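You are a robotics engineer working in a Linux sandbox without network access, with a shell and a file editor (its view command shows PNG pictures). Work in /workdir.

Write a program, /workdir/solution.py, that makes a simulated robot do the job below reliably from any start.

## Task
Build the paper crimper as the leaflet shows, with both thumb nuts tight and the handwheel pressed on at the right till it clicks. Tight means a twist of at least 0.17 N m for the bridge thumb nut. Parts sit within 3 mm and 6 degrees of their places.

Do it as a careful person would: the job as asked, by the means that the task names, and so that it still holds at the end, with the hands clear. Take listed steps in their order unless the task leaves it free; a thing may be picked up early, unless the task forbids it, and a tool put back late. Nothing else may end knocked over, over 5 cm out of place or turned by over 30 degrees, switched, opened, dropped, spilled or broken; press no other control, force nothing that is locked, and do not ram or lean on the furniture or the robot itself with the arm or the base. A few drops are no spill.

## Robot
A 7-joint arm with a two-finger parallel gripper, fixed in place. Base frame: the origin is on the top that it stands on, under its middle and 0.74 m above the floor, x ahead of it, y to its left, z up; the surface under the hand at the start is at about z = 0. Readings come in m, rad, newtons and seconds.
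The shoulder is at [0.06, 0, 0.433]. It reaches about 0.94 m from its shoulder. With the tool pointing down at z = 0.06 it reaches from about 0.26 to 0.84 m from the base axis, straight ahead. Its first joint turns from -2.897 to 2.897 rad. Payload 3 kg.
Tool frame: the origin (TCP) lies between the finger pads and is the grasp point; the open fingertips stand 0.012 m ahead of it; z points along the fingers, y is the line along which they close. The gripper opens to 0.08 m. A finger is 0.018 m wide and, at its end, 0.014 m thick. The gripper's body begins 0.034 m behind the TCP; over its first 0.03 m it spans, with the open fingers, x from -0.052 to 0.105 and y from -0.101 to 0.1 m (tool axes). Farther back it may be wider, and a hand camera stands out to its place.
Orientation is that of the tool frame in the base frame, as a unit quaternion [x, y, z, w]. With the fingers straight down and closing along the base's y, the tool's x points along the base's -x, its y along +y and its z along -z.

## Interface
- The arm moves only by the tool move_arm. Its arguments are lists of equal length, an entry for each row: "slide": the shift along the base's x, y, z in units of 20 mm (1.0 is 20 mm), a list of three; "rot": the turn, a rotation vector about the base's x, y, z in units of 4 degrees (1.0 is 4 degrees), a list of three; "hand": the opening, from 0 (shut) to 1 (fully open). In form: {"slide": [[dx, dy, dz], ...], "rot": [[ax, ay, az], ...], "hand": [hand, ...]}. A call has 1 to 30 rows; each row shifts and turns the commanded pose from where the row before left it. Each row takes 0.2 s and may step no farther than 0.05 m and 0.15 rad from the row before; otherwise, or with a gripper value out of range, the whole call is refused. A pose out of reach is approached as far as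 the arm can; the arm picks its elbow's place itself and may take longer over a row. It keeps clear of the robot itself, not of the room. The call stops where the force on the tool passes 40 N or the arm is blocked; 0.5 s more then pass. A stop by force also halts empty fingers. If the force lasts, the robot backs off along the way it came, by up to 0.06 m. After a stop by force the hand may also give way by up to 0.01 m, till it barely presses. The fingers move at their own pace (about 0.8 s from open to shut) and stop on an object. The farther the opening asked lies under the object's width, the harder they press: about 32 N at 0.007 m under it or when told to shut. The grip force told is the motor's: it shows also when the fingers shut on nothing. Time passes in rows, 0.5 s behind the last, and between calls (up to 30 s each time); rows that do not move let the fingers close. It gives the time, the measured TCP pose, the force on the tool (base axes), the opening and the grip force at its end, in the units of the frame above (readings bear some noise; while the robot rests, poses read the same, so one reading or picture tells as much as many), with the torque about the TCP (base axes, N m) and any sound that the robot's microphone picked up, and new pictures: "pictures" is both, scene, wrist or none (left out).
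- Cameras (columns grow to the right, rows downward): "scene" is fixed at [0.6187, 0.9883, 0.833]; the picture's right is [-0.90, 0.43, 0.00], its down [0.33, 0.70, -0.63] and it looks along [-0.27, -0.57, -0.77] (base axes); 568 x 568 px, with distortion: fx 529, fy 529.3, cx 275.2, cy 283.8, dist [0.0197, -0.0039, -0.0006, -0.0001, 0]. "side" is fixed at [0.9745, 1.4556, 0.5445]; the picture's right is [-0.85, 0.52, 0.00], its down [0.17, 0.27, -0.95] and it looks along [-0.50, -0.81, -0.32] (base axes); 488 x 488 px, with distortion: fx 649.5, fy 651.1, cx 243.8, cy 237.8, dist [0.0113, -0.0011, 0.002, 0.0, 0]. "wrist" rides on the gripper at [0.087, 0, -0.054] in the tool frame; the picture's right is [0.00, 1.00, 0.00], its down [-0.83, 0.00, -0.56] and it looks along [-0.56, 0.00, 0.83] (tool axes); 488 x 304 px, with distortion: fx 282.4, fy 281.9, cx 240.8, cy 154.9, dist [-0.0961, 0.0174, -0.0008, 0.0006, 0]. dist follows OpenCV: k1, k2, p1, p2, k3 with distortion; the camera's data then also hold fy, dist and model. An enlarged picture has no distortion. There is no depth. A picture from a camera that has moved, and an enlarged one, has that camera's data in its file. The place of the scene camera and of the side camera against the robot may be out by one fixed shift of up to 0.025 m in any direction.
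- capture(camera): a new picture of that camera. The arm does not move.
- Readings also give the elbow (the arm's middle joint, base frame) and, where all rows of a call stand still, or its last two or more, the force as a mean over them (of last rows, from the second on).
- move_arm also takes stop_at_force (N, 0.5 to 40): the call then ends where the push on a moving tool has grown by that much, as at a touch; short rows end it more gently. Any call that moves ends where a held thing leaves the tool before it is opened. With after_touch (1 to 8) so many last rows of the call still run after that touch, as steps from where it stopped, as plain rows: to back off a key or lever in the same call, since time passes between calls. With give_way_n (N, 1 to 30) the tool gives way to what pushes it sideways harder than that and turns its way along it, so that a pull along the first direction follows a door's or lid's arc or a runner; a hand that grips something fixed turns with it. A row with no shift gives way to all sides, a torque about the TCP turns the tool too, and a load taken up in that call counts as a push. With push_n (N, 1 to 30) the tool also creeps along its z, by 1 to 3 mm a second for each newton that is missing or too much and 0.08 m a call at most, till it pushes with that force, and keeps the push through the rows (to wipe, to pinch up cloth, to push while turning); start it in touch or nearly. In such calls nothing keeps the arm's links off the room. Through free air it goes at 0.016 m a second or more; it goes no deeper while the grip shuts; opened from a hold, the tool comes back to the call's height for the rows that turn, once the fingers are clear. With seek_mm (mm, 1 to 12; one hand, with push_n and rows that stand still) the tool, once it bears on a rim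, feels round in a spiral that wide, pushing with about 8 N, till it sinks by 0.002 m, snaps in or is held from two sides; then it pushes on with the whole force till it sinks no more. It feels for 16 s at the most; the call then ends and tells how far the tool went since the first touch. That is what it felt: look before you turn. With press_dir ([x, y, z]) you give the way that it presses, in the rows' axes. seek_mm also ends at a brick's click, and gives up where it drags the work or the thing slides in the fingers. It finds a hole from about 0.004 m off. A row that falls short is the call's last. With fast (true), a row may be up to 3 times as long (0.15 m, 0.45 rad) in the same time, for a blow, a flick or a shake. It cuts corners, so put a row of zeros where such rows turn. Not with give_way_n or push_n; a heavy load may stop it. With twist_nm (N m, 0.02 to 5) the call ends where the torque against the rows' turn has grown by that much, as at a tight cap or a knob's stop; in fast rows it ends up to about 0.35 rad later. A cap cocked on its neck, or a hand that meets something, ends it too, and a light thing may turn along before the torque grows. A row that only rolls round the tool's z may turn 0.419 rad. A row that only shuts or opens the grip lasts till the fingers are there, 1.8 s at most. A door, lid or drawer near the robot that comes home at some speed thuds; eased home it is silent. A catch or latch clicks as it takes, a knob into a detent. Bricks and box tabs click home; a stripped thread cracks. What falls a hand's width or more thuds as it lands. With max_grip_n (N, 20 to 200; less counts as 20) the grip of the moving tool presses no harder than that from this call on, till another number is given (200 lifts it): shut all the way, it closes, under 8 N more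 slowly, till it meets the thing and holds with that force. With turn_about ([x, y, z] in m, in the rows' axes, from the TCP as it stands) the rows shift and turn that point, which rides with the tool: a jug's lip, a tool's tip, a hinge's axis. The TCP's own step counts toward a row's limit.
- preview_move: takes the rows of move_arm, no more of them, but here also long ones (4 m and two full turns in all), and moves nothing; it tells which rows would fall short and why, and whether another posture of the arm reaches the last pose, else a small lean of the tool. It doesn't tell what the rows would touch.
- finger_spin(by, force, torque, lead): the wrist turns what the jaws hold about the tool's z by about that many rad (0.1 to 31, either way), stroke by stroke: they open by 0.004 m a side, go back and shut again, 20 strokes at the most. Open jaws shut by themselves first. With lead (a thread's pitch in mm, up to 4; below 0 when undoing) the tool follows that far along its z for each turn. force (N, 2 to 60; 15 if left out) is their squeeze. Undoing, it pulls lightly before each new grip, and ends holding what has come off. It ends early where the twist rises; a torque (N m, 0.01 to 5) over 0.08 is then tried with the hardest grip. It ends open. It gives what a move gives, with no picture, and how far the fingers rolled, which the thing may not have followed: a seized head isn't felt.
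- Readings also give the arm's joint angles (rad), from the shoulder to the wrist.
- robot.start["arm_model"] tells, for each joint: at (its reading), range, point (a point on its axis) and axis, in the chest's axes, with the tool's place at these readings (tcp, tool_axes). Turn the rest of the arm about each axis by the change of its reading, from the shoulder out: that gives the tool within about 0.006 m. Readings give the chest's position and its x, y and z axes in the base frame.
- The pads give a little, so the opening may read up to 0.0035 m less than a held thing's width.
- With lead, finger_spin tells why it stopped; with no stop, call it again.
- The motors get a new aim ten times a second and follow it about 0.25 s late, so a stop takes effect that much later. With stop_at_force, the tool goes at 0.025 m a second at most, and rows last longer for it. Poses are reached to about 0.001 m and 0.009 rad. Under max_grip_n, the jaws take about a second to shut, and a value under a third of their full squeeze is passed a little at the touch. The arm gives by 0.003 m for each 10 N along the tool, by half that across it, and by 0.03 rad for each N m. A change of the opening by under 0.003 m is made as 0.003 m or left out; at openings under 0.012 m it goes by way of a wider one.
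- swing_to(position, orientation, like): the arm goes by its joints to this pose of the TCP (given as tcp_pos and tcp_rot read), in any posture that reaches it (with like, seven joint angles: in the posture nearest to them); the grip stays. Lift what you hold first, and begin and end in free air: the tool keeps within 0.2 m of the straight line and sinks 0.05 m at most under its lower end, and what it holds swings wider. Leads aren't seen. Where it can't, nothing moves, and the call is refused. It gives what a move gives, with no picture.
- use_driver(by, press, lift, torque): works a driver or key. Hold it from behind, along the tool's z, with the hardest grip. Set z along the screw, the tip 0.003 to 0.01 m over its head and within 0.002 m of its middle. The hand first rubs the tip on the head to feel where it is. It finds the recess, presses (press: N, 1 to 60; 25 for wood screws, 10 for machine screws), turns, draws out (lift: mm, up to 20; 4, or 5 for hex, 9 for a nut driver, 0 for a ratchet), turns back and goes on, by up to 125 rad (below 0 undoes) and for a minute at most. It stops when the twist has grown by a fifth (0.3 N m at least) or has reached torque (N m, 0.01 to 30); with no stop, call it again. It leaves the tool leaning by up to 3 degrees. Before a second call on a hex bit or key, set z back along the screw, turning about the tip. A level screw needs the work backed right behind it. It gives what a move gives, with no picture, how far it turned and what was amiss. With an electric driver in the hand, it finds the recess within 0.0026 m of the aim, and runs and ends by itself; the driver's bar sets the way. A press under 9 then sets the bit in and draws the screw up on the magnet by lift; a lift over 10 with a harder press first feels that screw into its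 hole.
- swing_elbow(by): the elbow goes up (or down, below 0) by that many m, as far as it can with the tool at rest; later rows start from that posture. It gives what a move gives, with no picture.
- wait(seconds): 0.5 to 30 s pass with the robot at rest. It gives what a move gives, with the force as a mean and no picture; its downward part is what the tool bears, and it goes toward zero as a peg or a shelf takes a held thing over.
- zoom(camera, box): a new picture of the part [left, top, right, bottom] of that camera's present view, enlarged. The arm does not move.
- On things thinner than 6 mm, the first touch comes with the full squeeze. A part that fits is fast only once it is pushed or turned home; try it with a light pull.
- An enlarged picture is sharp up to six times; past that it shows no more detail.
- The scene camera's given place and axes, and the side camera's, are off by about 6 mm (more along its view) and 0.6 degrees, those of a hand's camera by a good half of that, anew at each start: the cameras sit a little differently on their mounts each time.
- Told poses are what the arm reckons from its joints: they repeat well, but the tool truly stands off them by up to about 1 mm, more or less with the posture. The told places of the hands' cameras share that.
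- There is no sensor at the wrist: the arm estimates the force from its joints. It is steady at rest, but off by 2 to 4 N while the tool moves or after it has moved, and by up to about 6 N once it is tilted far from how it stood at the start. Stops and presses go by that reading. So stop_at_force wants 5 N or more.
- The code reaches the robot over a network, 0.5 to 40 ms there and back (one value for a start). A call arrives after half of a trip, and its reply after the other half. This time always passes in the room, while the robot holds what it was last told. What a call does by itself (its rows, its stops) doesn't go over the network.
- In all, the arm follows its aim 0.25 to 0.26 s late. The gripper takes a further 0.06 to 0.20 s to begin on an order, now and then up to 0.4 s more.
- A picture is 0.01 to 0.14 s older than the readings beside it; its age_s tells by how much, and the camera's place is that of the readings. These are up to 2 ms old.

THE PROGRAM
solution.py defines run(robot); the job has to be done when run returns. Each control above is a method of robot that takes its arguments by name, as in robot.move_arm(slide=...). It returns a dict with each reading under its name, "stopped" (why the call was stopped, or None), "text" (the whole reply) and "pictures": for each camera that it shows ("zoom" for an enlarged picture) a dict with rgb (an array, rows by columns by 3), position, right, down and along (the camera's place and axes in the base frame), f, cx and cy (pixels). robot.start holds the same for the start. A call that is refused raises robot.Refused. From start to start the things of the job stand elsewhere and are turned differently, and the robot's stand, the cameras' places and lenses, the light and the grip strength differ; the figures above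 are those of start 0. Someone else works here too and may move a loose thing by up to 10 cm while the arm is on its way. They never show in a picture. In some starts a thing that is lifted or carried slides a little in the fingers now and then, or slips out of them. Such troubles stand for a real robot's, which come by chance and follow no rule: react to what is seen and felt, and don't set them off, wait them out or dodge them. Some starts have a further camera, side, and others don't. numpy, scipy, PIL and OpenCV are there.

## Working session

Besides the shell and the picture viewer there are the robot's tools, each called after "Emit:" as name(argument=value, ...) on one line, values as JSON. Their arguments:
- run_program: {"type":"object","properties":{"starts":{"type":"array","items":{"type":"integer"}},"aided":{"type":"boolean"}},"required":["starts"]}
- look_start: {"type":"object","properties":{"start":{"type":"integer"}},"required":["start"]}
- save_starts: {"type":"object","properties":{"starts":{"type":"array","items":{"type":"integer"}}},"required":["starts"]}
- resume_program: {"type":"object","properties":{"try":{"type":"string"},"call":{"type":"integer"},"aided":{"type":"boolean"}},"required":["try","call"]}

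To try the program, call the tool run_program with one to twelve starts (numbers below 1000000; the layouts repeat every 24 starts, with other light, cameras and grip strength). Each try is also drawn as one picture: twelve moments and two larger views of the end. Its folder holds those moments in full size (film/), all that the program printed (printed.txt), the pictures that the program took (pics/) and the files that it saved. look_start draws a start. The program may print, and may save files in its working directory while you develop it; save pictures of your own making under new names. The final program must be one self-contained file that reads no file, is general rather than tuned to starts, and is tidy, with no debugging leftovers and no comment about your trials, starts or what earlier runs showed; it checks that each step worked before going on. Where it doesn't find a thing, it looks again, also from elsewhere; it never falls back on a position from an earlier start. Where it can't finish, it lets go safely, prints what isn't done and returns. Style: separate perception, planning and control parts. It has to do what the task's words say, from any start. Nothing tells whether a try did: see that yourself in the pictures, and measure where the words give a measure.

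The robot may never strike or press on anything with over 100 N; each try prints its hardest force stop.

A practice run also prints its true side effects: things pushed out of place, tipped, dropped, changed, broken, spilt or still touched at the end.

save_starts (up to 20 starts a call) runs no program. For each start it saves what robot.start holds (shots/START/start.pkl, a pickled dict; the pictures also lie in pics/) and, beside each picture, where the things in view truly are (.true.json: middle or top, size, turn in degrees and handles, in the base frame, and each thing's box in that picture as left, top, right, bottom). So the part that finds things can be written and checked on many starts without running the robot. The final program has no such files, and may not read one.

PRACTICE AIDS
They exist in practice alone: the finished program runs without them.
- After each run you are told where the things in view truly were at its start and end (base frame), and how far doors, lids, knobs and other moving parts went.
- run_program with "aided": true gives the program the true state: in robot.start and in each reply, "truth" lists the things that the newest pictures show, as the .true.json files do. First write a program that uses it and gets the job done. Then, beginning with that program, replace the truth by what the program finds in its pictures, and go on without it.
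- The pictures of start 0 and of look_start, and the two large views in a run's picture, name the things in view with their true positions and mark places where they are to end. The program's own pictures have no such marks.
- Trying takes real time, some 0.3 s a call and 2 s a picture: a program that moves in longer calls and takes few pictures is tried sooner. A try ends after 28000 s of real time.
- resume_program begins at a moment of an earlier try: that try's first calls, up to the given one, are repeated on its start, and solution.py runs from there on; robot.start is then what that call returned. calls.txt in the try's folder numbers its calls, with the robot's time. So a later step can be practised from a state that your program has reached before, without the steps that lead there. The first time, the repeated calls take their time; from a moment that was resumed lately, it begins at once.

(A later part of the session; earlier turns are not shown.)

```bash
cd /workdir; cat src/a_geometry.py src/b_models.py
```

```text
"""Builds the paper crimper as its leaflet shows.

The program has six parts: geometry, models of the things, perception (model edges fitted to
pictures), planning (reach, clearance, grips and routes), control of the arm, and the job itself.
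Poses are 4 x 4 matrices in metres; the models are written in millimetres.
"""
import itertools
from contextlib import contextmanager, suppress
from dataclasses import dataclass, field, replace
from functools import cache, cached_property

import cv2
import numpy as np
from scipy.linalg import block_diag
from scipy.spatial import ConvexHull
from scipy.spatial.transform import Rotation


class Setback(Exception):
    """Something went wrong that another attempt may mend."""


# ================================================================================================
# Geometry
# ================================================================================================

MM = 1e-3
AXIS_X, AXIS_Y, UP = np.eye(3)
SIDES = (1, -1)


def unit(vectors):
    return vectors / np.maximum(np.linalg.norm(vectors, axis=-1, keepdims=True), 1e-12)


def pose(place=(0, 0, 0), turn=(0, 0, 0)):
    """The pose with this origin and this rotation vector."""
    matrix = np.eye(4)
    matrix[:3, :3] = cv2.Rodrigues(np.array(turn, float))[0]
    matrix[:3, 3] = place
    return matrix


def at_mm(x=0, y=0, z=0):
    return pose(np.array([x, y, z]) * MM)


def turned(axis, degrees):
    return pose(turn=np.asarray(axis) * np.radians(degrees))


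def from_axes(place, x, y, z):
    matrix = pose(place)
    left, _, right = np.linalg.svd(np.column_stack([x, y, z]))
    matrix[:3, :3] = left @ right
    return matrix


def inverse(matrix):
    return np.linalg.inv(matrix)


def carry(matrix, points):
    return points @ matrix[:3, :3].T + matrix[:3, 3]


def shifted(matrix, shift):
    return pose(shift) @ matrix


def difference(start, end):
    """Shift and rotation vector, in the outer axes, from one pose (or many) to another."""
    rotation = end[..., :3, :3] @ np.swapaxes(start[..., :3, :3], -1, -2)
    shift = end[..., :3, 3] - start[..., :3, 3]
    return np.concatenate([shift, Rotation.from_matrix(rotation).as_rotvec()], axis=-1)


def nudged(matrix, change):
    """The pose after a shift and a turn about its own origin, as difference gives them."""
    result = pose(turn=change[3:]) @ matrix
    result[:3, 3] = matrix[:3, 3] + change[:3]
    return result


def apart(first, second):
    """Distance in m and angle in degrees between two poses."""
    change = difference(first, second)
    return np.linalg.norm(change[:3]), np.degrees(np.linalg.norm(change[3:]))


def between(start, end, step, turn_step=0.12):
    """Poses along the straight way, without its start, no farther apart than the steps."""
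    change = difference(start, end)
    count = max(np.linalg.norm(change[:3]) / step, np.linalg.norm(change[3:]) / turn_step, 1)
    count = int(np.ceil(count - 1e-6))
    return [nudged(start, change * k / count) for k in range(1, count + 1)]


def heading(vector):
    return np.degrees(np.arctan2(vector[1], vector[0]))


def grid(*ranges):
    return np.stack(np.meshgrid(*ranges, indexing="ij"), axis=-1).reshape(-1, len(ranges))


def spread(half, step):
    """Values from -half to half, a step apart, with zero among them."""
    count = int(half / step + 1e-6)
    return np.arange(-count, count + 1) * step


def ramp(values, low, high):
    return np.clip((values - low) / (high - low), 0, 1)


@dataclass
class Boxes:
    """Oriented boxes: what clearances are reckoned with."""
    poses: np.ndarray
    halves: np.ndarray

    @staticmethod
    def of(*spans):
        """Boxes from (x0, x1, y0, y1, z0, z1) in mm."""
        spans = np.array(spans, float).reshape(-1, 3, 2) * MM
        return Boxes(np.array([pose(span.mean(1)) for span in spans]), np.ptp(spans, axis=2) / 2)

    def __add__(self, other):
        return Boxes(np.concatenate([self.poses, other.poses]),
                     np.concatenate([self.halves, other.halves]))

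    def placed(self, matrix):
        return Boxes(matrix @ self.poses, self.halves)

    def grown(self, margin):
        return Boxes(self.poses, self.halves + margin)

    def lowest(self, carriers):
        """The height of the lowest corner, for each pose of what carries the boxes."""
        rows = (carriers[:, None] @ self.poses)[..., 2, :]
        return (rows[..., 3] - (np.abs(rows[..., :3]) * self.halves).sum(-1)).min(1)

    def distances(self, points):
        """How far each point is from each box."""
        axes = self.poses[:, :3, :3]
        local = np.tensordot(points, axes, (-1, 1)) - np.einsum("oi,oij->oj", self.poses[:, :3, 3], axes)
        return np.linalg.norm(np.maximum(np.abs(local) - self.halves, 0), axis=-1)

    def gap(self, carriers, others, enough):
        """The clearance from other boxes, up to enough, for each pose of what carries these."""
        poses = carriers[:, None] @ self.poses
        rough = others.distances(poses[..., :3, 3]) - np.linalg.norm(self.halves, axis=1)[:, None]
        carrier, mine, theirs = np.nonzero(rough < enough)
        relative = inverse(others.poses)[theirs] @ poses[carrier, mine]
        gaps = np.full(len(carriers), enough)
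        np.minimum.at(gaps, carrier, separation(relative, others.halves[theirs], self.halves[mine]))
        return gaps


def separation(relative, first, second):
    """The widest gap between pairs of boxes along their fifteen separating axes."""
    rotation, offset = relative[:, :3, :3], relative[:, :3, 3]
    size = np.abs(rotation)
    faces = np.abs(offset) - first - np.einsum("nij,nj->ni", size, second)
    backs = (np.abs(np.einsum("ni,nij->nj", offset, rotation)) - second
             - np.einsum("ni,nij->nj", first, size))
    a, b = [1, 2, 0], [2, 0, 1]
    edges = (np.abs(offset[:, b, None] * rotation[:, a] - offset[:, a, None] * rotation[:, b])
             - first[:, a, None] * size[:, b] - first[:, b, None] * size[:, a]
             - second[:, None, a] * size[:, :, b] - second[:, None, b] * size[:, :, a])
    edges = np.where(size < 0.999, edges / np.sqrt(np.maximum(1 - size ** 2, 1e-6)), -1)
    return np.column_stack([faces, backs, edges.reshape(-1, 9)]).max(1, initial=-1)


# ================================================================================================
# Models: the things as unions of convex solids, each given by its corners in mm
# ================================================================================================

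def stack(*levels):
    """A solid through level rectangles (z, x0, x1, y0, y1)."""
    return np.array([(x, y, z) for z, x0, x1, y0, y1 in levels
                     for x in (x0, x1) for y in (y0, y1)], float)


def cuboid(x0, x1, y0, y1, z0, z1):
    return stack((z0, x0, x1, y0, y1), (z1, x0, x1, y0, y1))


def prism_x(x0, x1, outline):
    return np.array([(x, y, z) for x in (x0, x1) for y, z in outline], float)


def prism_y(y0, y1, outline):
    return np.array([(x, y, z) for y in (y0, y1) for x, z in outline], float)


def lathe(profile, at=(0, 0, 0), along_x=False, count=24):
    """A solid of revolution through (height, radius) pairs."""
    angles = np.arange(count) * 2 * np.pi / count
    circle = np.column_stack([np.cos(angles), np.sin(angles)]) * 2 / (1 + np.cos(np.pi / count))
    corners = np.concatenate([np.column_stack([radius * circle, np.full(count, height)])
                              for height, radius in profile])
    return np.roll(corners, int(along_x), axis=1) + at


def rounded(half_x, half_y, radius, z):
    """A level rectangle with round corners."""
    angles = np.radians(np.arange(0, 91, 22.5))
    corner = np.column_stack([half_x - radius * (1 - np.cos(angles)),
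                              half_y - radius * (1 - np.sin(angles)), np.full(len(angles), z)])
    return np.concatenate([corner * (sx, sy, 1) for sx in SIDES for sy in SIDES])


def cushion(half_x, half_y, z0, z1, radius):
    """A slab with all its edges rounded."""
    angles = np.radians(np.arange(0, 91, 22.5))
    insets = zip(radius * (1 - np.cos(angles)), radius * (1 - np.sin(angles)))
    return np.concatenate([rounded(half_x - inset, half_y - inset, radius - inset + 0.01, z)
                           for inset, drop in insets for z in (z0 + drop, z1 - drop)])


class Body:
    """A union of convex solids that can hide points from a camera."""

    def __init__(self, solids):
        self.hulls = [ConvexHull(solid * MM) for solid in solids]
        self.corners = np.concatenate([hull.points for hull in self.hulls])
        self.faces = [hull.equations[np.unique(hull.equations.round(5) + 0.0, axis=0,
                                               return_index=True)[1]] for hull in self.hulls]
        self.planes = np.concatenate(self.faces)
        self.firsts = np.cumsum([0] + [len(faces) for faces in self.faces[:-1]])
        self.middle = (self.corners.min(0) + self.corners.max(0)) / 2
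        self.radius = np.linalg.norm(self.corners - self.middle, axis=1).max()

    def hides(self, points, eye):
        heights = points @ self.planes[:, :3].T + self.planes[:, 3] + 2e-5
        slopes = unit(eye - points) @ self.planes[:, :3].T
        slopes[np.abs(slopes) < 1e-9] = 1e-9
        crossings = -heights / slopes
        enters = np.maximum.reduceat(np.where(slopes < 0, crossings, -9), self.firsts, axis=1)
        leaves = np.minimum.reduceat(np.where(slopes > 0, crossings, 9), self.firsts, axis=1)
        reach = np.linalg.norm(eye - points, axis=1, keepdims=True)
        return ((leaves > enters) & (leaves > 2e-4) & (enters < reach)).any(1)

    def within(self, points):
        """For each point and each solid, whether the point lies inside."""
        return np.stack([(points @ faces[:, :3].T + faces[:, 3]).max(1) < 0
                         for faces in self.faces], axis=1)


class Shape(Body):
    """A body with sample points on its edges and on marks (outlines drawn on its faces)."""

    def __init__(self, solids, marks=(), spacing=1.0):
        super().__init__(solids)
        edges = np.array([*self._creases(), *self._outlines(marks)])
        starts, spans = edges[:, :3], edges[:, 3:6] - edges[:, :3]
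        lengths = np.linalg.norm(spans, axis=1) / (spacing * MM)
        sums = np.concatenate([[0], np.cumsum(lengths)])
        stations = np.arange(0.5, sums[-1])
        edge = np.searchsorted(sums, stations) - 1
        points = starts[edge] + spans[edge] * ((stations - sums[edge]) / lengths[edge])[:, None]
        tangents, owners = unit(spans[edge]), edges[edge, 13].astype(int)
        normals = edges[edge, 6:12].reshape(-1, 2, 3)
        keep = (owners < 0) | self._outer(points, tangents, normals[:, 0], owners)
        self.points, self.tangents, self.normals = points[keep], tangents[keep], normals[keep]
        self.smooth, self.drawn = edges[edge, 12][keep] > 0, owners[keep] < 0
        lattice = grid(*np.linspace(self.corners.min(0), self.corners.max(0), 12).T[:, 1:-1])
        inner = lattice[self.within(lattice).any(1)]
        self.filling = inner[np.linspace(0, len(inner) - 1, 37).astype(int)]

    def _creases(self):
        for owner, hull in enumerate(self.hulls):
            normals = hull.equations[:, :3]
            for face, (corners, neighbours) in enumerate(zip(hull.simplices, hull.neighbors)):
                for opposite, other in enumerate(neighbours):
                    bend = normals[face] @ normals[other]
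                    if other > face and bend < 0.99999:
                        start, end = hull.points[np.delete(corners, opposite)]
                        smooth = bend > 0.91 and len(hull.points) > 20
                        yield *start, *end, *normals[face], *normals[other], smooth, owner

    @staticmethod
    def _outlines(marks):
        for mark in marks:
            for start, end in zip(mark * MM, np.roll(mark, 1, axis=0) * MM):
                yield *start, *end, *UP, *UP, False, -1

    def _outer(self, points, tangents, normals, owners):
        """Which samples lie on an edge of the union, rather than on a seam between solids."""
        across = np.cross(tangents, normals)
        around = np.array([self.within(points + 1e-4 * (np.cos(a) * normals + np.sin(a) * across))
                           for a in (np.arange(16) + 0.5) * np.pi / 8])
        filled = around.any(2).mean(0)
        own = around[:, np.arange(len(owners)), owners].mean(0)
        return (filled == own) | (filled < 0.45) | ((filled > 0.6) & (filled < 0.9))

    def visible(self, eye):
        """The samples that show as edges from this place."""
        facing = np.einsum("ni,nki->nk", eye - self.points, self.normals)
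        showing = np.where(self.smooth, facing.prod(1) < 0, (facing > 0).any(1) | self.drawn)
        index = np.flatnonzero(showing)
        return index[~self.hides(self.points[index], eye)]


@dataclass(eq=False)
class Kind:
    """A sort of thing: how it looks, lies and is gripped."""
    name: str
    colour: str
    shape: Shape
    boxes: Boxes
    rests: list                                   # its own directions that can point up
    twins: list = field(default_factory=list)     # turns that leave it looking the same
    spindle: np.ndarray = None                    # its axis, where it is round
    stand: float = 0.0                            # the height of its stand on the mat
    widths: dict = field(default_factory=dict)    # mm across, by the axis that the jaws close along
    waist: tuple = (0, 0, 0)                      # mm, where it is best gripped

    def depth(self, up):
        """How far it reaches below its origin with this direction of its own pointing up."""
        return -(self.shape.corners @ up).min()

    def alike(self, placing):
        return [placing] + [placing @ twin for twin in self.twins]

    def nearest(self, placing, reference):
        """Of the poses in which it looks as in this one, the one turned least from a reference."""
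        twins = self.alike(placing)
        if self.spindle is not None:
            spins = [difference(twin, reference)[3:] @ twin[:3, :3] @ self.spindle for twin in twins]
            twins = [twin @ pose(turn=self.spindle * spin) for twin, spin in zip(twins, spins)]
        return min(twins, key=lambda twin: apart(twin, reference)[1])

    def tilt(self, placing):
        """By how many degrees it is tilted from the way that it stands in the crimper."""
        if self.spindle is not None:
            rise = min(abs(placing[2, :3] @ self.spindle), 1)
            return abs(np.degrees(np.arcsin(rise)) - 90 * self.spindle[2])
        return np.degrees(np.arccos(np.clip(max(twin[2, 2] for twin in self.alike(placing)), -1, 1)))

    def mismatch(self, first, second):
        """By how many m and degrees two poses of it differ, as far as that shows."""
        distance = np.linalg.norm(carry(first, self.shape.middle) - carry(second, self.shape.middle))
        turns = [first[:3, :3].T @ other[:3, :3] for other in self.alike(second)]
        cosine = max((np.trace(turn) - 1) / 2 if self.spindle is None
                     else self.spindle @ turn @ self.spindle for turn in turns)
        return distance, np.degrees(np.arccos(np.clip(cosine, -1, 1)))


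ROLLER_Y = 17.5       # mm from the frame's middle to the line of the rollers
POST_X = 51.0
STUD_Y = 19.0
SOCKET_Y = -32.5
FRAME_FLOOR = 16.1 * MM
MAT_TOP = 6 * MM
MAT_HALF = np.array([0.38, 0.16])
HALF_TURN = turned(UP, 180)


def fork(x0, x1, half, floor, mouth, top, flare, y=0.0):
    """The two prongs beside a slot that takes a roller's shaft."""
    outline = [(5.3, floor), (half, floor), (half, top), (flare, top), (5.3, mouth)]
    return [prism_x(x0, x1, [(y + side * d, z) for d, z in outline]) for side in SIDES]


def frame_kind():
    y, k = ROLLER_Y, SOCKET_Y
    solids = [cushion(75, 67.5, 2.4, 16.1, 3.8), cuboid(-20, 20, k - 13, k + 13, 16.1, 43.8)]
    spans = [(-75, 75, -67.5, 67.5, 0, 16.1), (-20, 20, k - 13, k + 13, 16, 59.6)]
    for s in SIDES:
        solids.append(cuboid(s * 43.1, s * 58.8, y - 25.9, y + 25.9, 16.1, 44.7))
        solids += fork(s * 43.1, s * 58.8, 25.9, 44.7, 52.6, 55.4, 7.7, y)
        spans.append((s * 43.1, s * 58.8, y - 26, y + 26, 16, 55.4))
        for t in SIDES:
            solids.append(stack(*[(z, s * (46.5 + dx), s * (55.4 - dx), y + t * inner, y + t * 25.9)
                                  for z, dx, inner in [(55.4, 0, 10.3), (97.9, 0, 10.3),
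                                                       (100, 1.05, 12.2)]]))
            spans.append((s * 46.5, s * 55.5, y + t * 10.3, y + t * 26, 55, 100))
        solids.append(lathe([(100, 3), (114.4, 3), (116, 2)], (s * POST_X, y + s * STUD_Y, 0)))
        spans.append((s * 48, s * 54, y + s * 16, y + s * 22, 100, 116))
        solids.append(prism_y(k - 13, k + 13, [(s * x, z) for x, z in [
            (12.5, 43.8), (20, 43.8), (20, 59.6), (13.6, 59.6), (12.5, 58.2)]]))
        solids.append(prism_x(-12.5, 12.5, [(k + s * d, z) for d, z in [
            (5.45, 43.8), (13, 43.8), (13, 59.6), (6.55, 59.6), (5.45, 58.2)]]))
    return Kind("frame", "red", Shape(solids, spacing=2.5), Boxes.of(*spans), [UP])


def roller_kind(name, colour, right_end, twins):
    """A fluted roller along x with the given profiles of shaft at its right end."""
    profiles = [[(-41.8, 13.7), (41.8, 13.7)], [(-62, 4.4), (-61.4, 4.95), (-41.8, 4.95)], *right_end]
    shape = Shape([lathe(profile, along_x=True) for profile in profiles], spacing=1.2)
    boxes = Boxes.of((-42, 42, -14, 14, -14, 14), (-62, right_end[-1][-1][0], -5, 5, -5, 5))
    return Kind(name, colour, shape, boxes, [UP], twins, AXIS_X, 4 * MM, {1: 28})


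def bearing_kind():
    solids = []
    for x0, x1, half in [(-4.95, 4.95, 9.95), (4.95, 8, 14), (-8, -4.95, 14)]:
        solids += [cuboid(x0, x1, -half, half, 0, 17.4), *fork(x0, x1, half, 17.4, 25.9, 28, 7.2)]
    return Kind("white bearing block", "bright", Shape(solids, spacing=0.8),
                Boxes.of((-8, 8, -14, 14, 0, 28)), [UP, AXIS_X, AXIS_Y, -UP], [HALF_TURN],
                widths={0: 16, 1: 28}, waist=(0, 0, 14))


def pressure_kind():
    solids = [cuboid(-5, 5, -9.9, 9.9, 0, 16)] + [cuboid(5 * s, 8 * s, -14, 14, 0, 16) for s in SIDES]
    flips = [at_mm(z=16) @ turned(axis, 180) for axis in (AXIS_X, AXIS_Y)]
    return Kind("black pressure block", "black", Shape(solids, spacing=0.7),
                Boxes.of((-8, 8, -14, 14, 0, 16)), [UP, AXIS_X, AXIS_Y], [HALF_TURN, *flips],
                widths={0: 16, 1: 28}, waist=(0, 0, 8))


def bridge_kind():
    plate = np.concatenate([rounded(66, 27, 6.8, z) for z in (0, 7)])
    holes = [lathe([(z, 3)], (s * POST_X, s * STUD_Y, 0)) for s in SIDES for z in (0, 7)]
    return Kind("silver bridge", "bright", Shape([plate], holes, spacing=1.2),
                Boxes.of((-66, 66, -27, 27, 0, 7)), [UP, -UP], [HALF_TURN], stand=7.5 * MM,
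                widths={1: 54}, waist=(0, 0, 3.5))


def nut_kind():
    body = lathe([(0, 11.5), (1.2, 12.4), (10.5, 12.4), (12, 11.5)])
    shape = Shape([body], [lathe([(z, 3.2)]) for z in (0, 12)], spacing=0.7)
    return Kind("thumb nut", "gold", shape, Boxes.of((-12, 12, -12, 12, 0, 12)), [UP, AXIS_X],
                [at_mm(z=12) @ turned(AXIS_X, 180)], UP, widths={1: 25}, waist=(0, 0, 6))


def feed_kind():
    solids = [cuboid(-28, 28, -30, 30, 15.5, 19.3), cuboid(-12, 12, -5, 5, 0, 15.5)]
    solids += [cuboid(25 * s, 28 * s, -30, 30, 19.3, 25) for s in SIDES]
    boxes = Boxes.of((-28, 28, -30, 30, 15.5, 25), (-12, 12, -5, 5, 0, 15.5))
    tipped = unit(np.array([0, 15.5, 25]))
    return Kind("feed plate", "black", Shape(solids, spacing=1.2), boxes, [UP, tipped, -UP],
                [HALF_TURN], widths={0: 56, 1: 60}, waist=(0, 0, 20))


def wheel_kind():
    disc = lathe([(-4, 23), (-2, 24.7), (10, 24.7), (12, 23)], along_x=True)
    hub = lathe([(-12, 10), (-4, 10)], along_x=True)
    shape = Shape([disc, hub], [lathe([(-12, 4.2)], along_x=True)])
    boxes = Boxes.of((-4, 12, -25, 25, -25, 25), (-12, -4, -10, 10, -10, 10))
    return Kind("handwheel", "black", shape, boxes, [UP, -AXIS_X, AXIS_X], [], AXIS_X, 3 * MM,
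                {1: 50}, (4, 0, 0))


FRAME = frame_kind()
DRIVE_ROLLER = roller_kind("silver drive roller", "bright",
                           [[(41.8, 4.95), (66, 4.95)], [(66, 4), (75, 4), (78, 3)]], [])
TOP_ROLLER = roller_kind("gold top roller", "gold", [[(41.8, 4.95), (61.4, 4.95), (62, 4.4)]],
                         [HALF_TURN])
BEARING = bearing_kind()
PRESSURE = pressure_kind()
BRIDGE = bridge_kind()
NUT = nut_kind()
FEED_PLATE = feed_kind()
WHEEL = wheel_kind()
PART_KINDS = [BRIDGE, DRIVE_ROLLER, TOP_ROLLER, FEED_PLATE, WHEEL, NUT, BEARING, PRESSURE]

# The mat, with the leaflet on its +y side, the rails on it, and the tub and the wall at its ends.
MAT_SPAN = (-380, 380, -160, 160, 0, 6)
MAT = Kind("mat", "blue", Shape([cuboid(*MAT_SPAN)], spacing=8), Boxes.of(MAT_SPAN), [UP])
RAIL_SPANS = [(150, 188, y - 2.5, y + 2.5, 6, 22) for y in (-88, -66)]
RAIL_BOXES = Boxes.of(*RAIL_SPANS)
RAIL_BODY = Body([cuboid(*span) for span in RAIL_SPANS])
SURROUNDINGS = Boxes.of((465, 800, 80, 500, 0, 200), (-1200, -665, -1500, 1500, 0, 1500))

# The leaflet leans back from its lower edge. It is found by the red patches of its drawings.
LEAFLET_FACE = at_mm(0, -95, 2) @ turned(AXIS_X, 60)
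LEAFLET_PATCHES = MM * np.array([
    (-150, 207), (-46, 203), (55, 201), (156, 201), (-148, 112), (-47, 111), (54, 111),
    (150, 104), (-186, 22), (-19, 30), (96, 25), (148, 25)])
LEAFLET_BOXES = (Boxes.of((-210, 210, 0, 305, -60, 0)).placed(LEAFLET_FACE)
                 + Boxes.of((-210, 210, 55, 97, 0, 265)))
LEAFLET_BODY = Body([prism_x(-210, 210, [(-96, 0), (58, 265), (97, 0)])])

# The robot's own plinth, column and post, in the base frame.
PLINTH_SPANS = [(-150, 150, -125, 215, 68, 102), (-100, 125, -75, 75, 0, 330),
                (-210, -100, 120, 220, 100, 1200)]
PLINTH_BOXES = Boxes.of(*PLINTH_SPANS)
PLINTH_BODY = Body([cuboid(*span) for span in PLINTH_SPANS])

# The hand, in the tool frame. A finger is given as it stands with the jaws shut.
FULL_OPENING = 0.08
PLAY = 10 * MM        # how much wider than a thing the jaws open
POINTING_DOWN = turned(AXIS_Y, 180)
FINGERTIP = 12 * MM
PAD_HALF = 9 * MM
FINGER_BODY = Body([stack((11, -9.5, 9.5, 0.1, 14.5), (-8, -10, 10, 0.1, 16),
                          (-24, -12, 12, 0.1, 27), (-36, -12, 12, 0.1, 27))])
FINGER_BOXES = Boxes.of((-9, 9, 0, 14, -8, 12), (-10, 10, 0, 21, -18, -8),
                        (-10.5, 10.5, 0, 26, -34, -18))
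PALM_BOXES = (Boxes.of((-22, 22, -102, 102, -52, -34), (-27, 27, -102, 102, -78, -52),
                       (-32, 32, -102, 102, -105, -78), (-52, -20, -17, 17, -88, -48),
                       (-44, 44, -48, 96, -210, -105))
              + Boxes.of((-28, 28, -6, 6, -6, 6)).placed(at_mm(56, 0, -83.5) @ turned(AXIS_Y, -25.6))
              + Boxes.of((-14, 14, -14, 14, -14, 14)).placed(at_mm(94, 0, -66) @ turned(AXIS_Y, -34)))


def finger_poses(opening):
    return [side @ pose((0, opening / 2, 0)) for side in (np.eye(4), HALF_TURN)]


def hand_boxes(opening):
    first, second = finger_poses(opening)
    return PALM_BOXES + FINGER_BOXES.placed(first) + FINGER_BOXES.placed(second)


@dataclass(eq=False)
class Step:
    """One picture of the leaflet: a part, its seat in the frame and its way there."""
    kind: Kind
    seat: np.ndarray
    way: list                 # mm from the seat, in the frame's axes: where the part halts
    short: float = 0.3        # mm short of the seat at which the part is set in

    @property
    def outward(self):
        return unit(self.way[-1])

    def stations(self, seat):
        """The poses on the way, then the one in which the part is set in."""
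        return [at_mm(*offset) @ seat for offset in (*self.way, self.outward * self.short)]


def from_above(*heights):
    return np.outer(heights, UP)


STEPS = [
    Step(DRIVE_ROLLER, at_mm(0, ROLLER_Y, 49.65), from_above(85, 23)),
    *[Step(BEARING, at_mm(s * POST_X, ROLLER_Y, 55.4), from_above(75, 49), 1.5) for s in SIDES],
    Step(TOP_ROLLER, at_mm(0, ROLLER_Y, 77.7), from_above(58, 23)),
    *[Step(PRESSURE, at_mm(s * POST_X, ROLLER_Y, 83.4), from_above(46, 21), 2.5) for s in SIDES],
    Step(BRIDGE, at_mm(0, ROLLER_Y, 100), from_above(38, 20)),
    *[Step(NUT, at_mm(s * POST_X, ROLLER_Y + s * STUD_Y, 107), from_above(32, 13), 6)
      for s in SIDES],
    Step(FEED_PLATE, at_mm(0, SOCKET_Y, 43.9), np.array([(0, -12, 80), (0, -12, 22), (0, 0, 22)])),
    Step(WHEEL, at_mm(78, ROLLER_Y, 49.65), np.array([(30, 0, 100), (30, 0, 0), (17, 0, 0)]), 0),
]


@cache
def assembly(count):
    """The frame with the parts of the first steps in it, as one kind of thing."""
    solids, boxes = [hull.points / MM for hull in FRAME.shape.hulls], FRAME.boxes
    for step in STEPS[:count]:
        solids += [carry(step.seat, hull.points) / MM for hull in step.kind.shape.hulls]
        boxes += step.kind.boxes.placed(step.seat)
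    return replace(FRAME, shape=Shape(solids, spacing=2.5), boxes=boxes)
```

```bash
cd /workdir; cat src/c_vision.py src/d_search.py
```

```text
# ================================================================================================
# Perception: pictures, and models fitted to their edges
# ================================================================================================

def logarithm(rgb):
    return np.log(np.asarray(rgb, np.float32) + 10)


def blue_mask(rgb):
    """The large blue areas of a picture: the mat."""
    logs = cv2.blur(logarithm(rgb), (3, 3))
    mask = ((logs[..., 2] - logs[..., 0] > 0.3) & (logs[..., 1] - logs[..., 0] > 0.1))
    mask = cv2.morphologyEx(mask.astype(np.uint8), cv2.MORPH_OPEN, np.ones((5, 5), np.uint8))
    _, labels, stats, _ = cv2.connectedComponentsWithStats(mask)
    areas = stats[1:, cv2.CC_STAT_AREA]
    return np.isin(labels, 1 + np.flatnonzero(areas > max(0.15 * areas.max(initial=0), 1500)))


class View:
    """A pinhole picture and its camera. The mat's colour serves as its white balance."""

    def __init__(self, rgb, camera, focal, centre, mat_colour):
        self.rgb, self.camera, self.mat_colour = rgb, camera, mat_colour
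        self.focal, self.centre = focal, np.asarray(centre, float)
        self.size = np.array(rgb.shape[1::-1])

    @classmethod
    def of(cls, picture, correction, mat_colour):
        rgb, focal, cx, cy = picture["rgb"], picture["f"], picture["cx"], picture["cy"]
        if picture.get("dist") is not None:
            lens = np.array([[focal, 0, cx], [0, picture.get("fy", focal), cy], [0, 0, 1]])
            ideal = np.array([[focal, 0, cx], [0, focal, cy], [0, 0, 1]])
            maps = cv2.initUndistortRectifyMap(lens, np.array(picture["dist"], float), None, ideal,
                                               rgb.shape[1::-1], cv2.CV_32FC1)
            rgb = cv2.remap(rgb, *maps, cv2.INTER_CUBIC, borderMode=cv2.BORDER_REPLICATE)
        return cls(rgb, camera_pose(picture) @ correction, focal, (cx, cy), mat_colour)

    @property
    def eye(self):
        return self.camera[:3, 3]

    @cached_property
    def tone(self):
        return cv2.GaussianBlur(16 * np.sqrt(self.rgb.astype(np.float32) + 12), (0, 0), 0.9)

    @cached_property
    def grain(self):
        steps = np.linalg.norm(self.tone[::3, 2:] - self.tone[::3, :-2], axis=2)
        return float(np.clip(np.median(steps), 1.3, 3.5))

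    def project(self, points):
        """Pixels and depths."""
        local = (points - self.eye) @ self.camera[:3, :3]
        depths = np.maximum(local[..., 2:], 1e-3)
        return self.centre + self.focal * local[..., :2] / depths, depths[..., 0]

    def ground(self, pixels, height):
        """Where the rays through these pixels meet a level plane."""
        rays = np.column_stack([(pixels - self.centre) / self.focal, np.ones(len(pixels))])
        rays = rays @ self.camera[:3, :3].T
        return self.eye + rays * ((height - self.eye[2]) / np.minimum(rays[:, 2], -0.02))[:, None]

    def shows(self, pixels, border=4):
        return ((pixels >= border) & (pixels <= self.size - 1 - border)).all(-1)

    def pixel_size(self, point):
        return float(self.project(point)[1]) / self.focal

    def shrunk(self, factor):
        if factor > 0.85:
            return self
        rgb = cv2.resize(self.rgb, None, fx=factor, fy=factor, interpolation=cv2.INTER_AREA)
        return View(rgb, self.camera, self.focal * factor, (self.centre + 0.5) * factor - 0.5,
                    self.mat_colour)

    def cropped(self, points, margin):
        """The part of the picture that shows these points and a margin (in m) around them."""
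        pixels, depths = self.project(points)
        margin = margin * self.focal / max(depths.min(), 0.05)
        left, top = np.clip(pixels.min(0) - margin, 0, self.size - 16).astype(int)
        right, bottom = np.maximum(pixels.max(0) + margin, (left + 16, top + 16)).astype(int)
        return View(self.rgb[top:bottom, left:right], self.camera, self.focal,
                    self.centre - (left, top), self.mat_colour)

    def sharpened(self, details):
        """This view, enlarged, with enlarged pictures of the same camera pasted in."""
        focal = np.median([detail.focal for detail in details])
        size = np.rint(self.size * focal / self.focal).astype(int)
        centre = (self.centre + 0.5) * focal / self.focal - 0.5
        canvas = np.zeros((size[1], size[0], 3), np.uint8)
        for view in (self, *details):
            scale = focal / view.focal
            warp = np.column_stack([scale * np.eye(2), centre - scale * view.centre])
            cv2.warpAffine(view.rgb, warp, tuple(map(int, size)), canvas, cv2.INTER_CUBIC,
                           cv2.BORDER_TRANSPARENT)
        return View(canvas, self.camera, focal, centre, self.mat_colour)

    def read(self, image, pixels):
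        """An image's values at these pixels; zero outside the picture."""
        column, row = np.moveaxis(np.clip(np.rint(pixels), 0, self.size - 1).astype(int), -1, 0)
        return image[row, column] * self.shows(pixels, 0)

    @cached_property
    def colours(self):
        """How well each pixel goes with each colour, from 0 to 1."""
        red, green, blue = cv2.split(cv2.blur(logarithm(self.rgb), (3, 3)) - self.mat_colour)
        light = (red + green + blue) / 3
        redness, yellowness = red - green - 0.3, green - blue - 0.33
        warmth = redness + yellowness
        plain = ramp(warmth, -0.5, -0.3) * ramp(warmth, 0.4, 0.22)
        return {"red": ramp(redness, 0.3, 0.5) * ramp(redness - yellowness, 0.1, 0.3),
                "pink": ramp(redness - yellowness, 0.1, 0.25) * ramp(warmth, 0, 0.15),
                "gold": ramp(yellowness, 0.2, 0.4) * ramp(redness - yellowness, 0.2, 0),
                "blue": ramp(warmth, -0.3, -0.45),
                "black": plain * ramp(light, 0.25, -0.2),
                "bright": plain * ramp(light, -0.7, -0.25)}

    @cached_property
    def edge_maps(self):
        """For each of eight directions, how strong an edge of that direction lies near a pixel."""
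        across = cv2.Sobel(self.tone, cv2.CV_32F, 1, 0, scale=0.25)
        down = cv2.Sobel(self.tone, cv2.CV_32F, 0, 1, scale=0.25)
        xx, yy, xy = (across ** 2).sum(2), (down ** 2).sum(2), (across * down).sum(2)
        strength = np.maximum(np.hypot(xx - yy, 2 * xy) ** 0.5 - self.grain, 0)
        strength /= strength + 6 + self.grain
        direction = np.arctan2(2 * xy, xx - yy) / 2
        return np.array([cv2.GaussianBlur(strength * np.cos(direction - k * np.pi / 8) ** 8,
                                          (0, 0), 0.8) for k in range(8)])

    def outline(self, body, placing):
        """The mask of the pixels that a body covers."""
        mask = np.zeros(self.rgb.shape[:2], np.uint8)
        for hull in body.hulls:
            pixels = np.clip(self.project(carry(placing, hull.points))[0], -1e4, 1e4)
            cv2.fillConvexPoly(mask, cv2.convexHull(np.rint(pixels * 16).astype(np.int32)), 1, shift=4)
        return mask

    def samples(self, shape, placing, blockers=()):
        """The edge points of a shape that can be seen: places, pixels and normals in the picture."""
        index = shape.visible(carry(inverse(placing), self.eye))
        points = carry(placing, shape.points[index])
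        free = unhidden(points, self.eye, blockers)
        points, tangents = points[free], shape.tangents[index[free]] @ placing[:3, :3].T
        pixels = self.project(points)[0]
        along = unit(self.project(points + 1e-4 * tangents)[0] - pixels)
        return points, pixels, along[:, ::-1] * (1, -1)


def unhidden(points, eye, blockers):
    """Which points no blocker (a body and its pose) hides from the eye."""
    free = np.ones(len(points), bool)
    for body, placing in blockers:
        back = inverse(placing)
        local, origin = carry(back, points), carry(back, eye)
        misses = np.linalg.norm(np.cross(unit(local - origin), body.middle - origin), axis=1)
        index = np.flatnonzero(free & (misses < body.radius))
        if len(index):
            free[index] = ~body.hides(local[index], origin)
    return free


def camera_pose(picture):
    return from_axes(picture["position"], picture["right"], picture["down"], picture["along"])


def edge_offsets(view, pixels, normals, reach):
    """How far along its normal each sample has an edge in the picture, and how clear that is."""
    steps = np.arange(-reach - 2, reach + 3.0)
    along = normals[:, ::-1] * (-1, 1)
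    spots = (pixels[:, None, None] + steps[:, None, None] * normals[:, None, None]
             + spread(3, 1.5)[:, None] * along[:, None, None])
    spots = spots.astype(np.float32).reshape(len(pixels), -1, 2)
    tones = cv2.remap(view.tone, spots, None, cv2.INTER_LINEAR, borderMode=cv2.BORDER_REPLICATE)
    tones = tones.reshape(len(pixels), len(steps), -1, 3).mean(2)
    slopes = np.linalg.norm(tones[:, 2:] - tones[:, :-2], axis=2)
    before, peak, after = slopes[:, :-2], slopes[:, 1:-1], slopes[:, 2:]
    offsets = steps[2:-2] + 0.5 * (before - after) / np.minimum(before - 2 * peak + after, -1e-6)
    is_edge = (peak >= before) & (peak > after) & (peak > 1.8 * view.grain)
    offsets = np.where(is_edge, offsets, 0)
    merit = is_edge * np.sqrt(peak) * np.exp(-0.5 * (offsets / (0.6 * reach)) ** 2)
    best = np.arange(len(pixels)), merit.argmax(1)
    return offsets[best], is_edge[best] * np.minimum(1, peak[best] / (6 * view.grain))


def stiffness(millimetres, degrees, axes=np.eye(4)):
    """The weight matrix of a pose that is known this well along and about the given axes."""
    deviations = np.concatenate([np.multiply(millimetres, MM), np.radians(degrees)])
    rotation = np.kron(np.eye(2), axes[:3, :3])
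    return rotation @ np.diag(deviations ** -2.0) @ rotation.T


@dataclass
class Fit:
    pose: np.ndarray
    weight: np.ndarray     # what the pictures say about the pose, as a weight matrix
    support: float         # the share of the model's edges that the pictures confirm
    colour: float          # the share of its outline that has the right colour
    spill: float           # the same for a band around the outline
    seen: float            # the share of its edges that is neither hidden nor out of the picture

    @property
    def quality(self):
        contrast = max(self.colour - self.spill, 0) ** 2
        return (self.support + 0.4 * contrast * (1 - self.support)) * min(1.0, 0.2 + self.colour)


def evidence(view, kind, placing, blockers, slack):
    """The weight matrix and the pull that a picture's edges put on a model's pose."""
    points, pixels, normals = view.samples(kind.shape, placing, blockers)
    inside = view.shows(pixels)
    if inside.sum() < 10:
        return np.zeros((6, 6)), np.zeros(6)
    points, pixels, normals = points[inside], pixels[inside], normals[inside]
    pixel = view.pixel_size(points.mean(0))
    reach = int(np.clip(np.ceil(slack / pixel), 2, 24))
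    offsets, clarity = edge_offsets(view, pixels, normals, reach)
    rates = np.column_stack([normals * view.focal, -((pixels - view.centre) * normals).sum(1)])
    rates = (rates / view.project(points)[1][:, None]) @ view.camera[:3, :3].T
    # Blur makes a thing look a little bigger or smaller than it is: a seventh unknown.
    outward = pixels - pixels.mean(0)
    swelling = (outward * normals).sum(1) / np.linalg.norm(outward, axis=1).mean()
    rates = np.column_stack([rates, np.cross(points - placing[:3, 3], rates), swelling])
    blur = np.hypot(0.3, 0.1 * MM / pixel) + 0.25 * (reach - 2)
    trust = clarity / (1 + (offsets / (0.3 * reach)) ** 2) * 40 / max(len(points), 200) / blur ** 2
    weight, pull = rates.T @ (rates * trust[:, None]), rates.T @ (trust * offsets)
    shared = weight[:6, 6] / (weight[6, 6] + blur ** -2)
    return weight[:6, :6] - np.outer(shared, weight[6, :6]), pull[:6] - shared * pull[6]


def fit(views, kind, guess, prior, blockers=(), expected=None, slack=2.5 * MM):
    """Moves a model onto the edges in the pictures, from a guess that is off by up to slack."""
    expected = guess if expected is None else expected
    placing = guess
    for share in (1, 0.8, 0.6, 0.45, 0.3, 0.2, 0.1, 0, 0, 0):
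        weight, pull = map(sum, zip(*[evidence(view, kind, placing, blockers, share * slack)
                                      for view in views]))
        pull = pull - prior @ difference(expected, placing)
        placing = nudged(placing, np.linalg.solve(weight + prior, pull))
    return Fit(placing, weight, *agreement(views, kind, placing, blockers))


def agreement(views, kind, placing, blockers=()):
    """Support, colour, spill and seen share (see Fit) of a model at a pose."""
    results = []
    for view in views:
        view = view.cropped(carry(placing, kind.shape.corners), 12 * MM)
        _, pixels, normals = view.samples(kind.shape, placing, blockers)
        inside = view.shows(pixels)
        if inside.sum() < 10:
            continue
        pixel = view.pixel_size(carry(placing, kind.shape.middle))
        near = max(0.8, 0.3 * MM / pixel)
        offsets, clarity = edge_offsets(view, pixels[inside], normals[inside], int(near) + 2)
        support = np.mean(np.sqrt(clarity) * ramp(np.abs(offsets), 1.5 * near, 0.75 * near))
        outline = view.outline(kind.shape, placing)
        band = np.ones((2 * int(1 + MM / pixel) + 1,) * 2, np.uint8)
        core = np.argwhere(cv2.erode(outline, band))[::5, ::-1]
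        ring = np.argwhere(cv2.dilate(outline, band, iterations=2) > cv2.dilate(outline, band))[::5, ::-1]
        depth = pixel * view.focal - kind.shape.radius / 2
        shares = []
        for area in (core, ring):
            local = np.column_stack([(area - view.centre) / view.focal, np.ones(len(area))]) * depth
            area = area[unhidden(carry(view.camera, local), view.eye, blockers)]
            shares.append(view.read(view.colours[kind.colour], area).sum() / max(len(area), 1))
        total = len(kind.shape.visible(carry(inverse(placing), view.eye)))
        results.append((support, *shares, inside.sum() / total))
    if not results:
        return 0.0, 0.0, 0.0, 0.0
    results = np.array(results)
    return *np.average(results[:, :3], axis=0, weights=results[:, 3]), results[:, 3].max()


# ================================================================================================
# Perception: searching pictures for things
# ================================================================================================

def sweep(view, kind, placings, shifts, blockers=(), known=None):
    """Scores each placing at each shift by the edges and the colour that it would meet."""
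    maps, colour = view.edge_maps, view.colours[kind.colour]
    if known is not None:
        maps, colour = np.where(known, 0.15, maps), np.where(known, 0.4, colour)
    maps = np.pad(maps, ((0, 0), (1, 1), (1, 1)), constant_values=0.1)
    scores = np.zeros((len(placings), len(shifts)))
    for row, placing in enumerate(placings):
        points, _, normals = view.samples(kind.shape, placing, blockers)
        if len(points) < 20:
            continue
        chosen = np.linspace(0, len(points) - 1, min(len(points), 110)).astype(int)
        channels = np.rint(np.arctan2(*normals[chosen].T[::-1]) * 8 / np.pi).astype(int) % 8
        pixels = view.project(points[chosen] + shifts[:, None])[0]
        pixels = np.clip(np.rint(pixels) + 1, 0, view.size + 1).astype(int)
        members = np.eye(8)[channels]
        counts = members.sum(0)
        means = maps[channels, pixels[..., 1], pixels[..., 0]] @ members / np.maximum(counts, 1)
        edges = np.exp(np.log(means + 0.05) @ (counts ** 0.7) / (counts ** 0.7).sum())
        filling = carry(placing, kind.shape.filling)
        filling = filling[unhidden(filling, view.eye, blockers)]
        tint = view.read(colour, view.project(filling + shifts[:, None])[0])
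        scores[row] = edges * (0.2 + tint.sum(1) / max(len(filling), 1))
    return scores


def search_step(kind):
    return float(np.clip(kind.shape.radius / 9, 1.8 * MM, 4.5 * MM))


def lying(kind, up, yaw, floor):
    """The pose of a kind that rests on a level floor with its middle over the origin."""
    tipping = pose(turn=(np.pi, 0, 0)) if up[2] < -0.99 else pose(
        turn=unit(np.cross(up, UP)) * np.arccos(np.clip(up[2], -1, 1)))
    placing = turned(UP, yaw) @ tipping
    middle = carry(placing, kind.shape.middle)
    return shifted(placing, (-middle[0], -middle[1], floor + kind.depth(up)))


def ways_to_lie(kind, floor):
    placings = []
    for up in kind.rests:
        span = 180 if any(np.allclose(twin[:3, :3] @ up, up) for twin in kind.twins) else 360
        count = np.radians(span) * kind.shape.radius / (1.6 * search_step(kind))
        if kind.spindle is not None and abs(kind.spindle @ up) > 0.9:
            count = 1
        level = floor + (kind.stand / 2 if up is kind.rests[0] else 0)
        placings += [lying(kind, up, yaw, level)
                     for yaw in np.linspace(0, span, int(np.ceil(count)), endpoint=False)]
    return placings


def straightened(kind, placing, degrees=2.5):
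    """The same pose without the spin that a round thing doesn't show, and level if nearly so."""
    if kind.spindle is not None:
        across = np.cross(UP, placing[:3, :3] @ kind.spindle)
        if np.linalg.norm(across) > 0.07:
            across = placing[:3, :3].T @ across * (1 if kind.spindle[0] else -1)
            placing = placing @ pose(turn=kind.spindle * np.arctan2(
                np.cross(AXIS_Y, across) @ kind.spindle, across[1]))
    up = placing[:3, :3] @ np.round(placing[2, :3])
    if up[2] / max(np.linalg.norm(up), 1e-9) > np.cos(np.radians(degrees)) and np.linalg.norm(up) < 1.1:
        placing = about_middle(kind, placing, np.cross(up, UP))
    return placing


def best_guesses(kind, candidates, places):
    """From scored poses, the best few orientations at each of the best few places."""
    groups = []
    for _, placing in sorted(candidates, key=lambda candidate: -candidate[0]):
        middle = carry(placing, kind.shape.middle)
        group = next((group for group in groups if np.linalg.norm(
            carry(group[0], kind.shape.middle) - middle) < 0.8 * kind.shape.radius), None)
        if group is None:
            groups += [[placing]] if len(groups) < places else []
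        elif len(group) < 4 and all(kind.mismatch(placing, other)[1] > 28 for other in group):
            group.append(placing)
    return groups


def promising(view, kind, spots, known):
    """The spots that have the kind's colour, with edges of crossing directions around them."""
    size = max(int(kind.shape.radius / view.pixel_size(spots.mean(0))), 3)
    pixels = view.project(spots)[0]
    tint = view.read(cv2.blur(view.colours[kind.colour] * ~known, (size, size)), pixels)
    busy = np.array([view.read(cv2.blur(edges * ~known, (2 * size, 2 * size)), pixels)
                     for edges in view.edge_maps])
    crossing = np.minimum(busy, np.maximum(np.roll(busy, 3, 0), np.roll(busy, 4, 0))).max(0)
    merit = ramp(tint, 0.12, 0.45) * crossing
    best = np.argsort(-merit)[:7000]
    return spots[best[merit[best] > 0.001]]


def search(view, kind, spots, blockers=(), places=1, floor=MAT_TOP):
    """Fits of a kind that lies with its middle near one of the spots, the best first."""
    step = search_step(kind)
    placings = ways_to_lie(kind, floor)
    height = carry(placings[0], kind.shape.middle)[2]
    spots = np.column_stack([spots, np.full(len(spots), height)])
    spots = spots[view.shows(view.project(spots)[0], 0)]
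    if not len(spots):
        return []
    view = view.cropped(spots, kind.shape.radius + 0.02)
    coarse = view.shrunk(2.2 * view.pixel_size(spots.mean(0)) / step)
    known = np.zeros(coarse.rgb.shape[:2], bool)
    for body, placing in blockers if floor == MAT_TOP else ():
        known |= cv2.dilate(coarse.outline(body, placing), None) > 0
    spots = promising(coarse, kind, spots, known)
    cell = 0.3 * np.linalg.norm(view.eye - spots.mean(0)) if len(spots) else 1
    cells = np.floor((spots - spots.min(0, initial=9)) / cell) @ (1, 1000, 0)
    candidates = []
    for number in np.unique(cells):
        group = spots[cells == number] * (1, 1, 0)
        centre = group.mean(0)
        here = [shifted(placing, centre) for placing in placings]
        scores = sweep(coarse, kind, here, group - centre, known=known)
        best = scores.argmax(0)
        for column in np.argsort(-scores.max(0))[:150]:
            candidates.append((scores[best[column], column], shifted(placings[best[column]], group[column])))
        for row, column in enumerate(scores.argmax(1)):
            candidates.append((scores[row, column], shifted(placings[row], group[column])))
    prior = stiffness((15, 15, 4), (5, 5, 20))
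    groups = [[fit([view], kind, guess, prior, blockers, slack=1.5 * step) for guess in group]
              for group in best_guesses(kind, candidates, places)]
    fits = [max(group, key=lambda found: found.quality + 0.1 * (kind.tilt(found.pose) < 25))
            for group in groups]
    return sorted(fits, key=lambda found: -found.quality)


def refit(views, kind, placings, shifts, prior, blockers):
    """The best fit that starts from the first placing, or from another placing and a shift."""
    middle = carry(placings[0], kind.shape.middle)
    step = max(search_step(kind) / 2, 1.2 * MM)
    views = [view.cropped(carry(placings[0], kind.shape.corners), 0.03) for view in views]
    scores = sum(sweep(view.shrunk(2.2 * view.pixel_size(middle) / step), kind, placings, shifts, blockers)
                 for view in views)
    guesses = [placings[0]]
    for row, column in zip(*np.unravel_index(np.argsort(-scores, axis=None)[:200], scores.shape)):
        guess = shifted(placings[row], shifts[column])
        differences = [kind.mismatch(guess, other) for other in guesses]
        if len(guesses) < 6 and all(distance > 2.5 * MM or angle > 7 for distance, angle in differences):
            guesses.append(guess)
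    fits = [fit(views, kind, guess, prior, blockers, slack=1.5 * step) for guess in guesses]
    return max(fits, key=lambda found: found.quality + 0.02 * (found is fits[0]))


def about_middle(kind, placing, turn):
    middle = carry(placing, kind.shape.middle)
    return pose(middle, turn) @ pose(-middle) @ placing


def refit_loose(views, kind, guess, floors, blockers):
    """The fit of a thing near the guess: at rest on one of the floors, unless it is clearly not."""
    angle = min(12, 0.25 / kind.shape.radius)
    turns = [(0, 0, 0)] + [np.radians(angle) * side * axis for axis in np.eye(3) for side in SIDES]
    placings = [about_middle(kind, guess, turn) for turn in turns]
    if kind is DRIVE_ROLLER:
        placings += [placing @ HALF_TURN for placing in placings]
    steps = spread(6 * MM, 1.5 * MM)
    free = refit(views, kind, placings, grid(steps, steps, steps), stiffness((9, 9, 4), (6, 6, 15)), blockers)
    level = straightened(kind, free.pose, 15)
    ray = carry(level, kind.shape.middle) - views[-1].eye
    rises = level[2, 3] - kind.depth(level[2, :3]) - np.array(floors)
    resting = [fit(views, kind, shifted(level, -rise * ray / min(ray[2], -0.05)),
                   stiffness((3, 3, 0.2), (0.2, 0.2, 5)), blockers) for rise in rises]
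    return max([free, *resting], key=lambda found: found.quality - 0.07 * (found is free))


def refit_held(view, kind, tool, in_hand, blockers):
    """The fit of a held thing, which may have slid along the pads or turned between them."""
    placings = [tool @ turned(AXIS_Y, pitch) @ in_hand for pitch in sorted(spread(28, 4), key=abs)]
    steps = spread(14 * MM, MM)
    shifts = grid(steps, [0], steps) @ tool[:3, :3].T
    slid = refit([view], kind, placings, shifts, stiffness((3, 0.4, 2), (0.7, 3, 0.7), tool), blockers)
    still = fit([view], kind, placings[0], stiffness((0.5, 0.4, 0.5), (0.5, 0.5, 0.5), tool), blockers)
    return slid if slid.quality > still.quality + 0.06 else still


def refit_frame(view, kind, guess, prior, blockers, slack):
    first = fit([view], kind, guess, prior, blockers, slack=slack)
    return fit([view], kind, first.pose, prior, blockers, guess, 1.2 * MM)


def refit_seated(view, step, frame, blockers):
    """The fit of a part that is in its seat, or on the last stretch of its way there."""
    way = frame[:3, :3] @ step.way[-1] * MM
    shifts = np.linspace(0 * way, way, int(np.linalg.norm(way) / MM))
    seat, prior = frame @ step.seat, stiffness((1, 1, 2), (2, 2, 2), frame)
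    short = refit([view], step.kind, [seat], shifts, prior, blockers)
    home = fit([view], step.kind, seat, stiffness((0.5, 0.5, 0.3), (1, 1, 1), frame), blockers)
    return short if short.quality > home.quality + 0.12 else home


def calibrate(sightings, things, camera_prior, wobble):
    """A camera's correction and the things' poses that explain best what it has seen.

    sightings are (view, number of the thing, fit), things are (pose, prior), and wobble is how
    much, in m and rad, the camera's told pose errs from one picture to the next."""
    weight = block_diag(camera_prior, *[prior for _, prior in things])
    pull = np.zeros(len(weight))
    for view, number, found in sightings:
        axes, arm = view.camera[:3, :3], found.pose[:3, 3] - view.eye
        lever = np.block([[axes, np.cross(axes.T, arm).T], [np.zeros((3, 3)), axes]])
        doubt = inverse(found.weight + np.eye(6)) + lever @ np.diag(np.repeat(wobble, 3) ** 2) @ lever.T
        rates = np.zeros((6, len(weight)))
        rates[:, :6] = -lever
        rates[:, 6 * number + 6:6 * number + 12] = np.eye(6)
        weight += rates.T @ inverse(doubt) @ rates
        pull += rates.T @ inverse(doubt) @ difference(things[number][0], found.pose)
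    correction, *changes = np.linalg.solve(weight, pull).reshape(-1, 6)
    poses = [nudged(placing, change) for (placing, _), change in zip(things, changes)]
    return pose(correction[:3], correction[3:]), poses


def spots_around(place, radius, kind):
    steps = spread(radius, search_step(kind))
    offsets = grid(steps, steps)
    return place[:2] + offsets[np.linalg.norm(offsets, axis=1) <= radius]


def spots_on(mat, margin, step):
    """Places on the mat and within a margin around it."""
    local = grid(spread(MAT_HALF[0] + margin, step), spread(MAT_HALF[1] + margin, step), [0])
    return carry(mat, local)[:, :2]


def find_mat(view):
    pixels = np.argwhere(blue_mask(view.rgb))[:, ::-1]
    if len(pixels) < 3000:
        return None
    centre, sides, angle = cv2.minAreaRect(view.ground(pixels, MAT_TOP)[:, :2].astype(np.float32))
    guess = pose((*centre, 0)) @ turned(UP, angle + 90 * (sides[1] > sides[0]))
    return fit([view], MAT, guess, stiffness((50, 50, 2), (0.1, 0.1, 5)), slack=0.04).pose


def find_leaflet(view, mat):
    """The leaflet's pose beside one of the mat's long sides, or None."""
    pink = cv2.GaussianBlur(view.colours["pink"], (0, 0), 0.005 / view.pixel_size(mat[:3, 3]))
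    around = np.array([(0, 0), (0, 0.05), (-0.05, 0.015), (0.05, 0.015)])
    spots = LEAFLET_PATCHES[:, None] + around
    spots = carry(LEAFLET_FACE, np.concatenate([spots, np.zeros((*spots.shape[:2], 1))], axis=2))
    shifts = grid(spread(0.3, 0.007), 0.33 + spread(0.17, 0.007), [0])
    best = (2.5, None)
    for side, yaw in itertools.product((mat, mat @ HALF_TURN), spread(36, 3)):
        points = carry(side, carry(turned(UP, yaw), spots) + shifts[:, None, None])
        values = view.read(pink, view.project(points)[0])
        scores = (values[..., 0] - values[..., 1:].mean(2)).sum(1)
        if scores.max() > best[0]:
            best = scores.max(), side @ pose(shifts[scores.argmax()]) @ turned(UP, yaw)
    return best[1]
```

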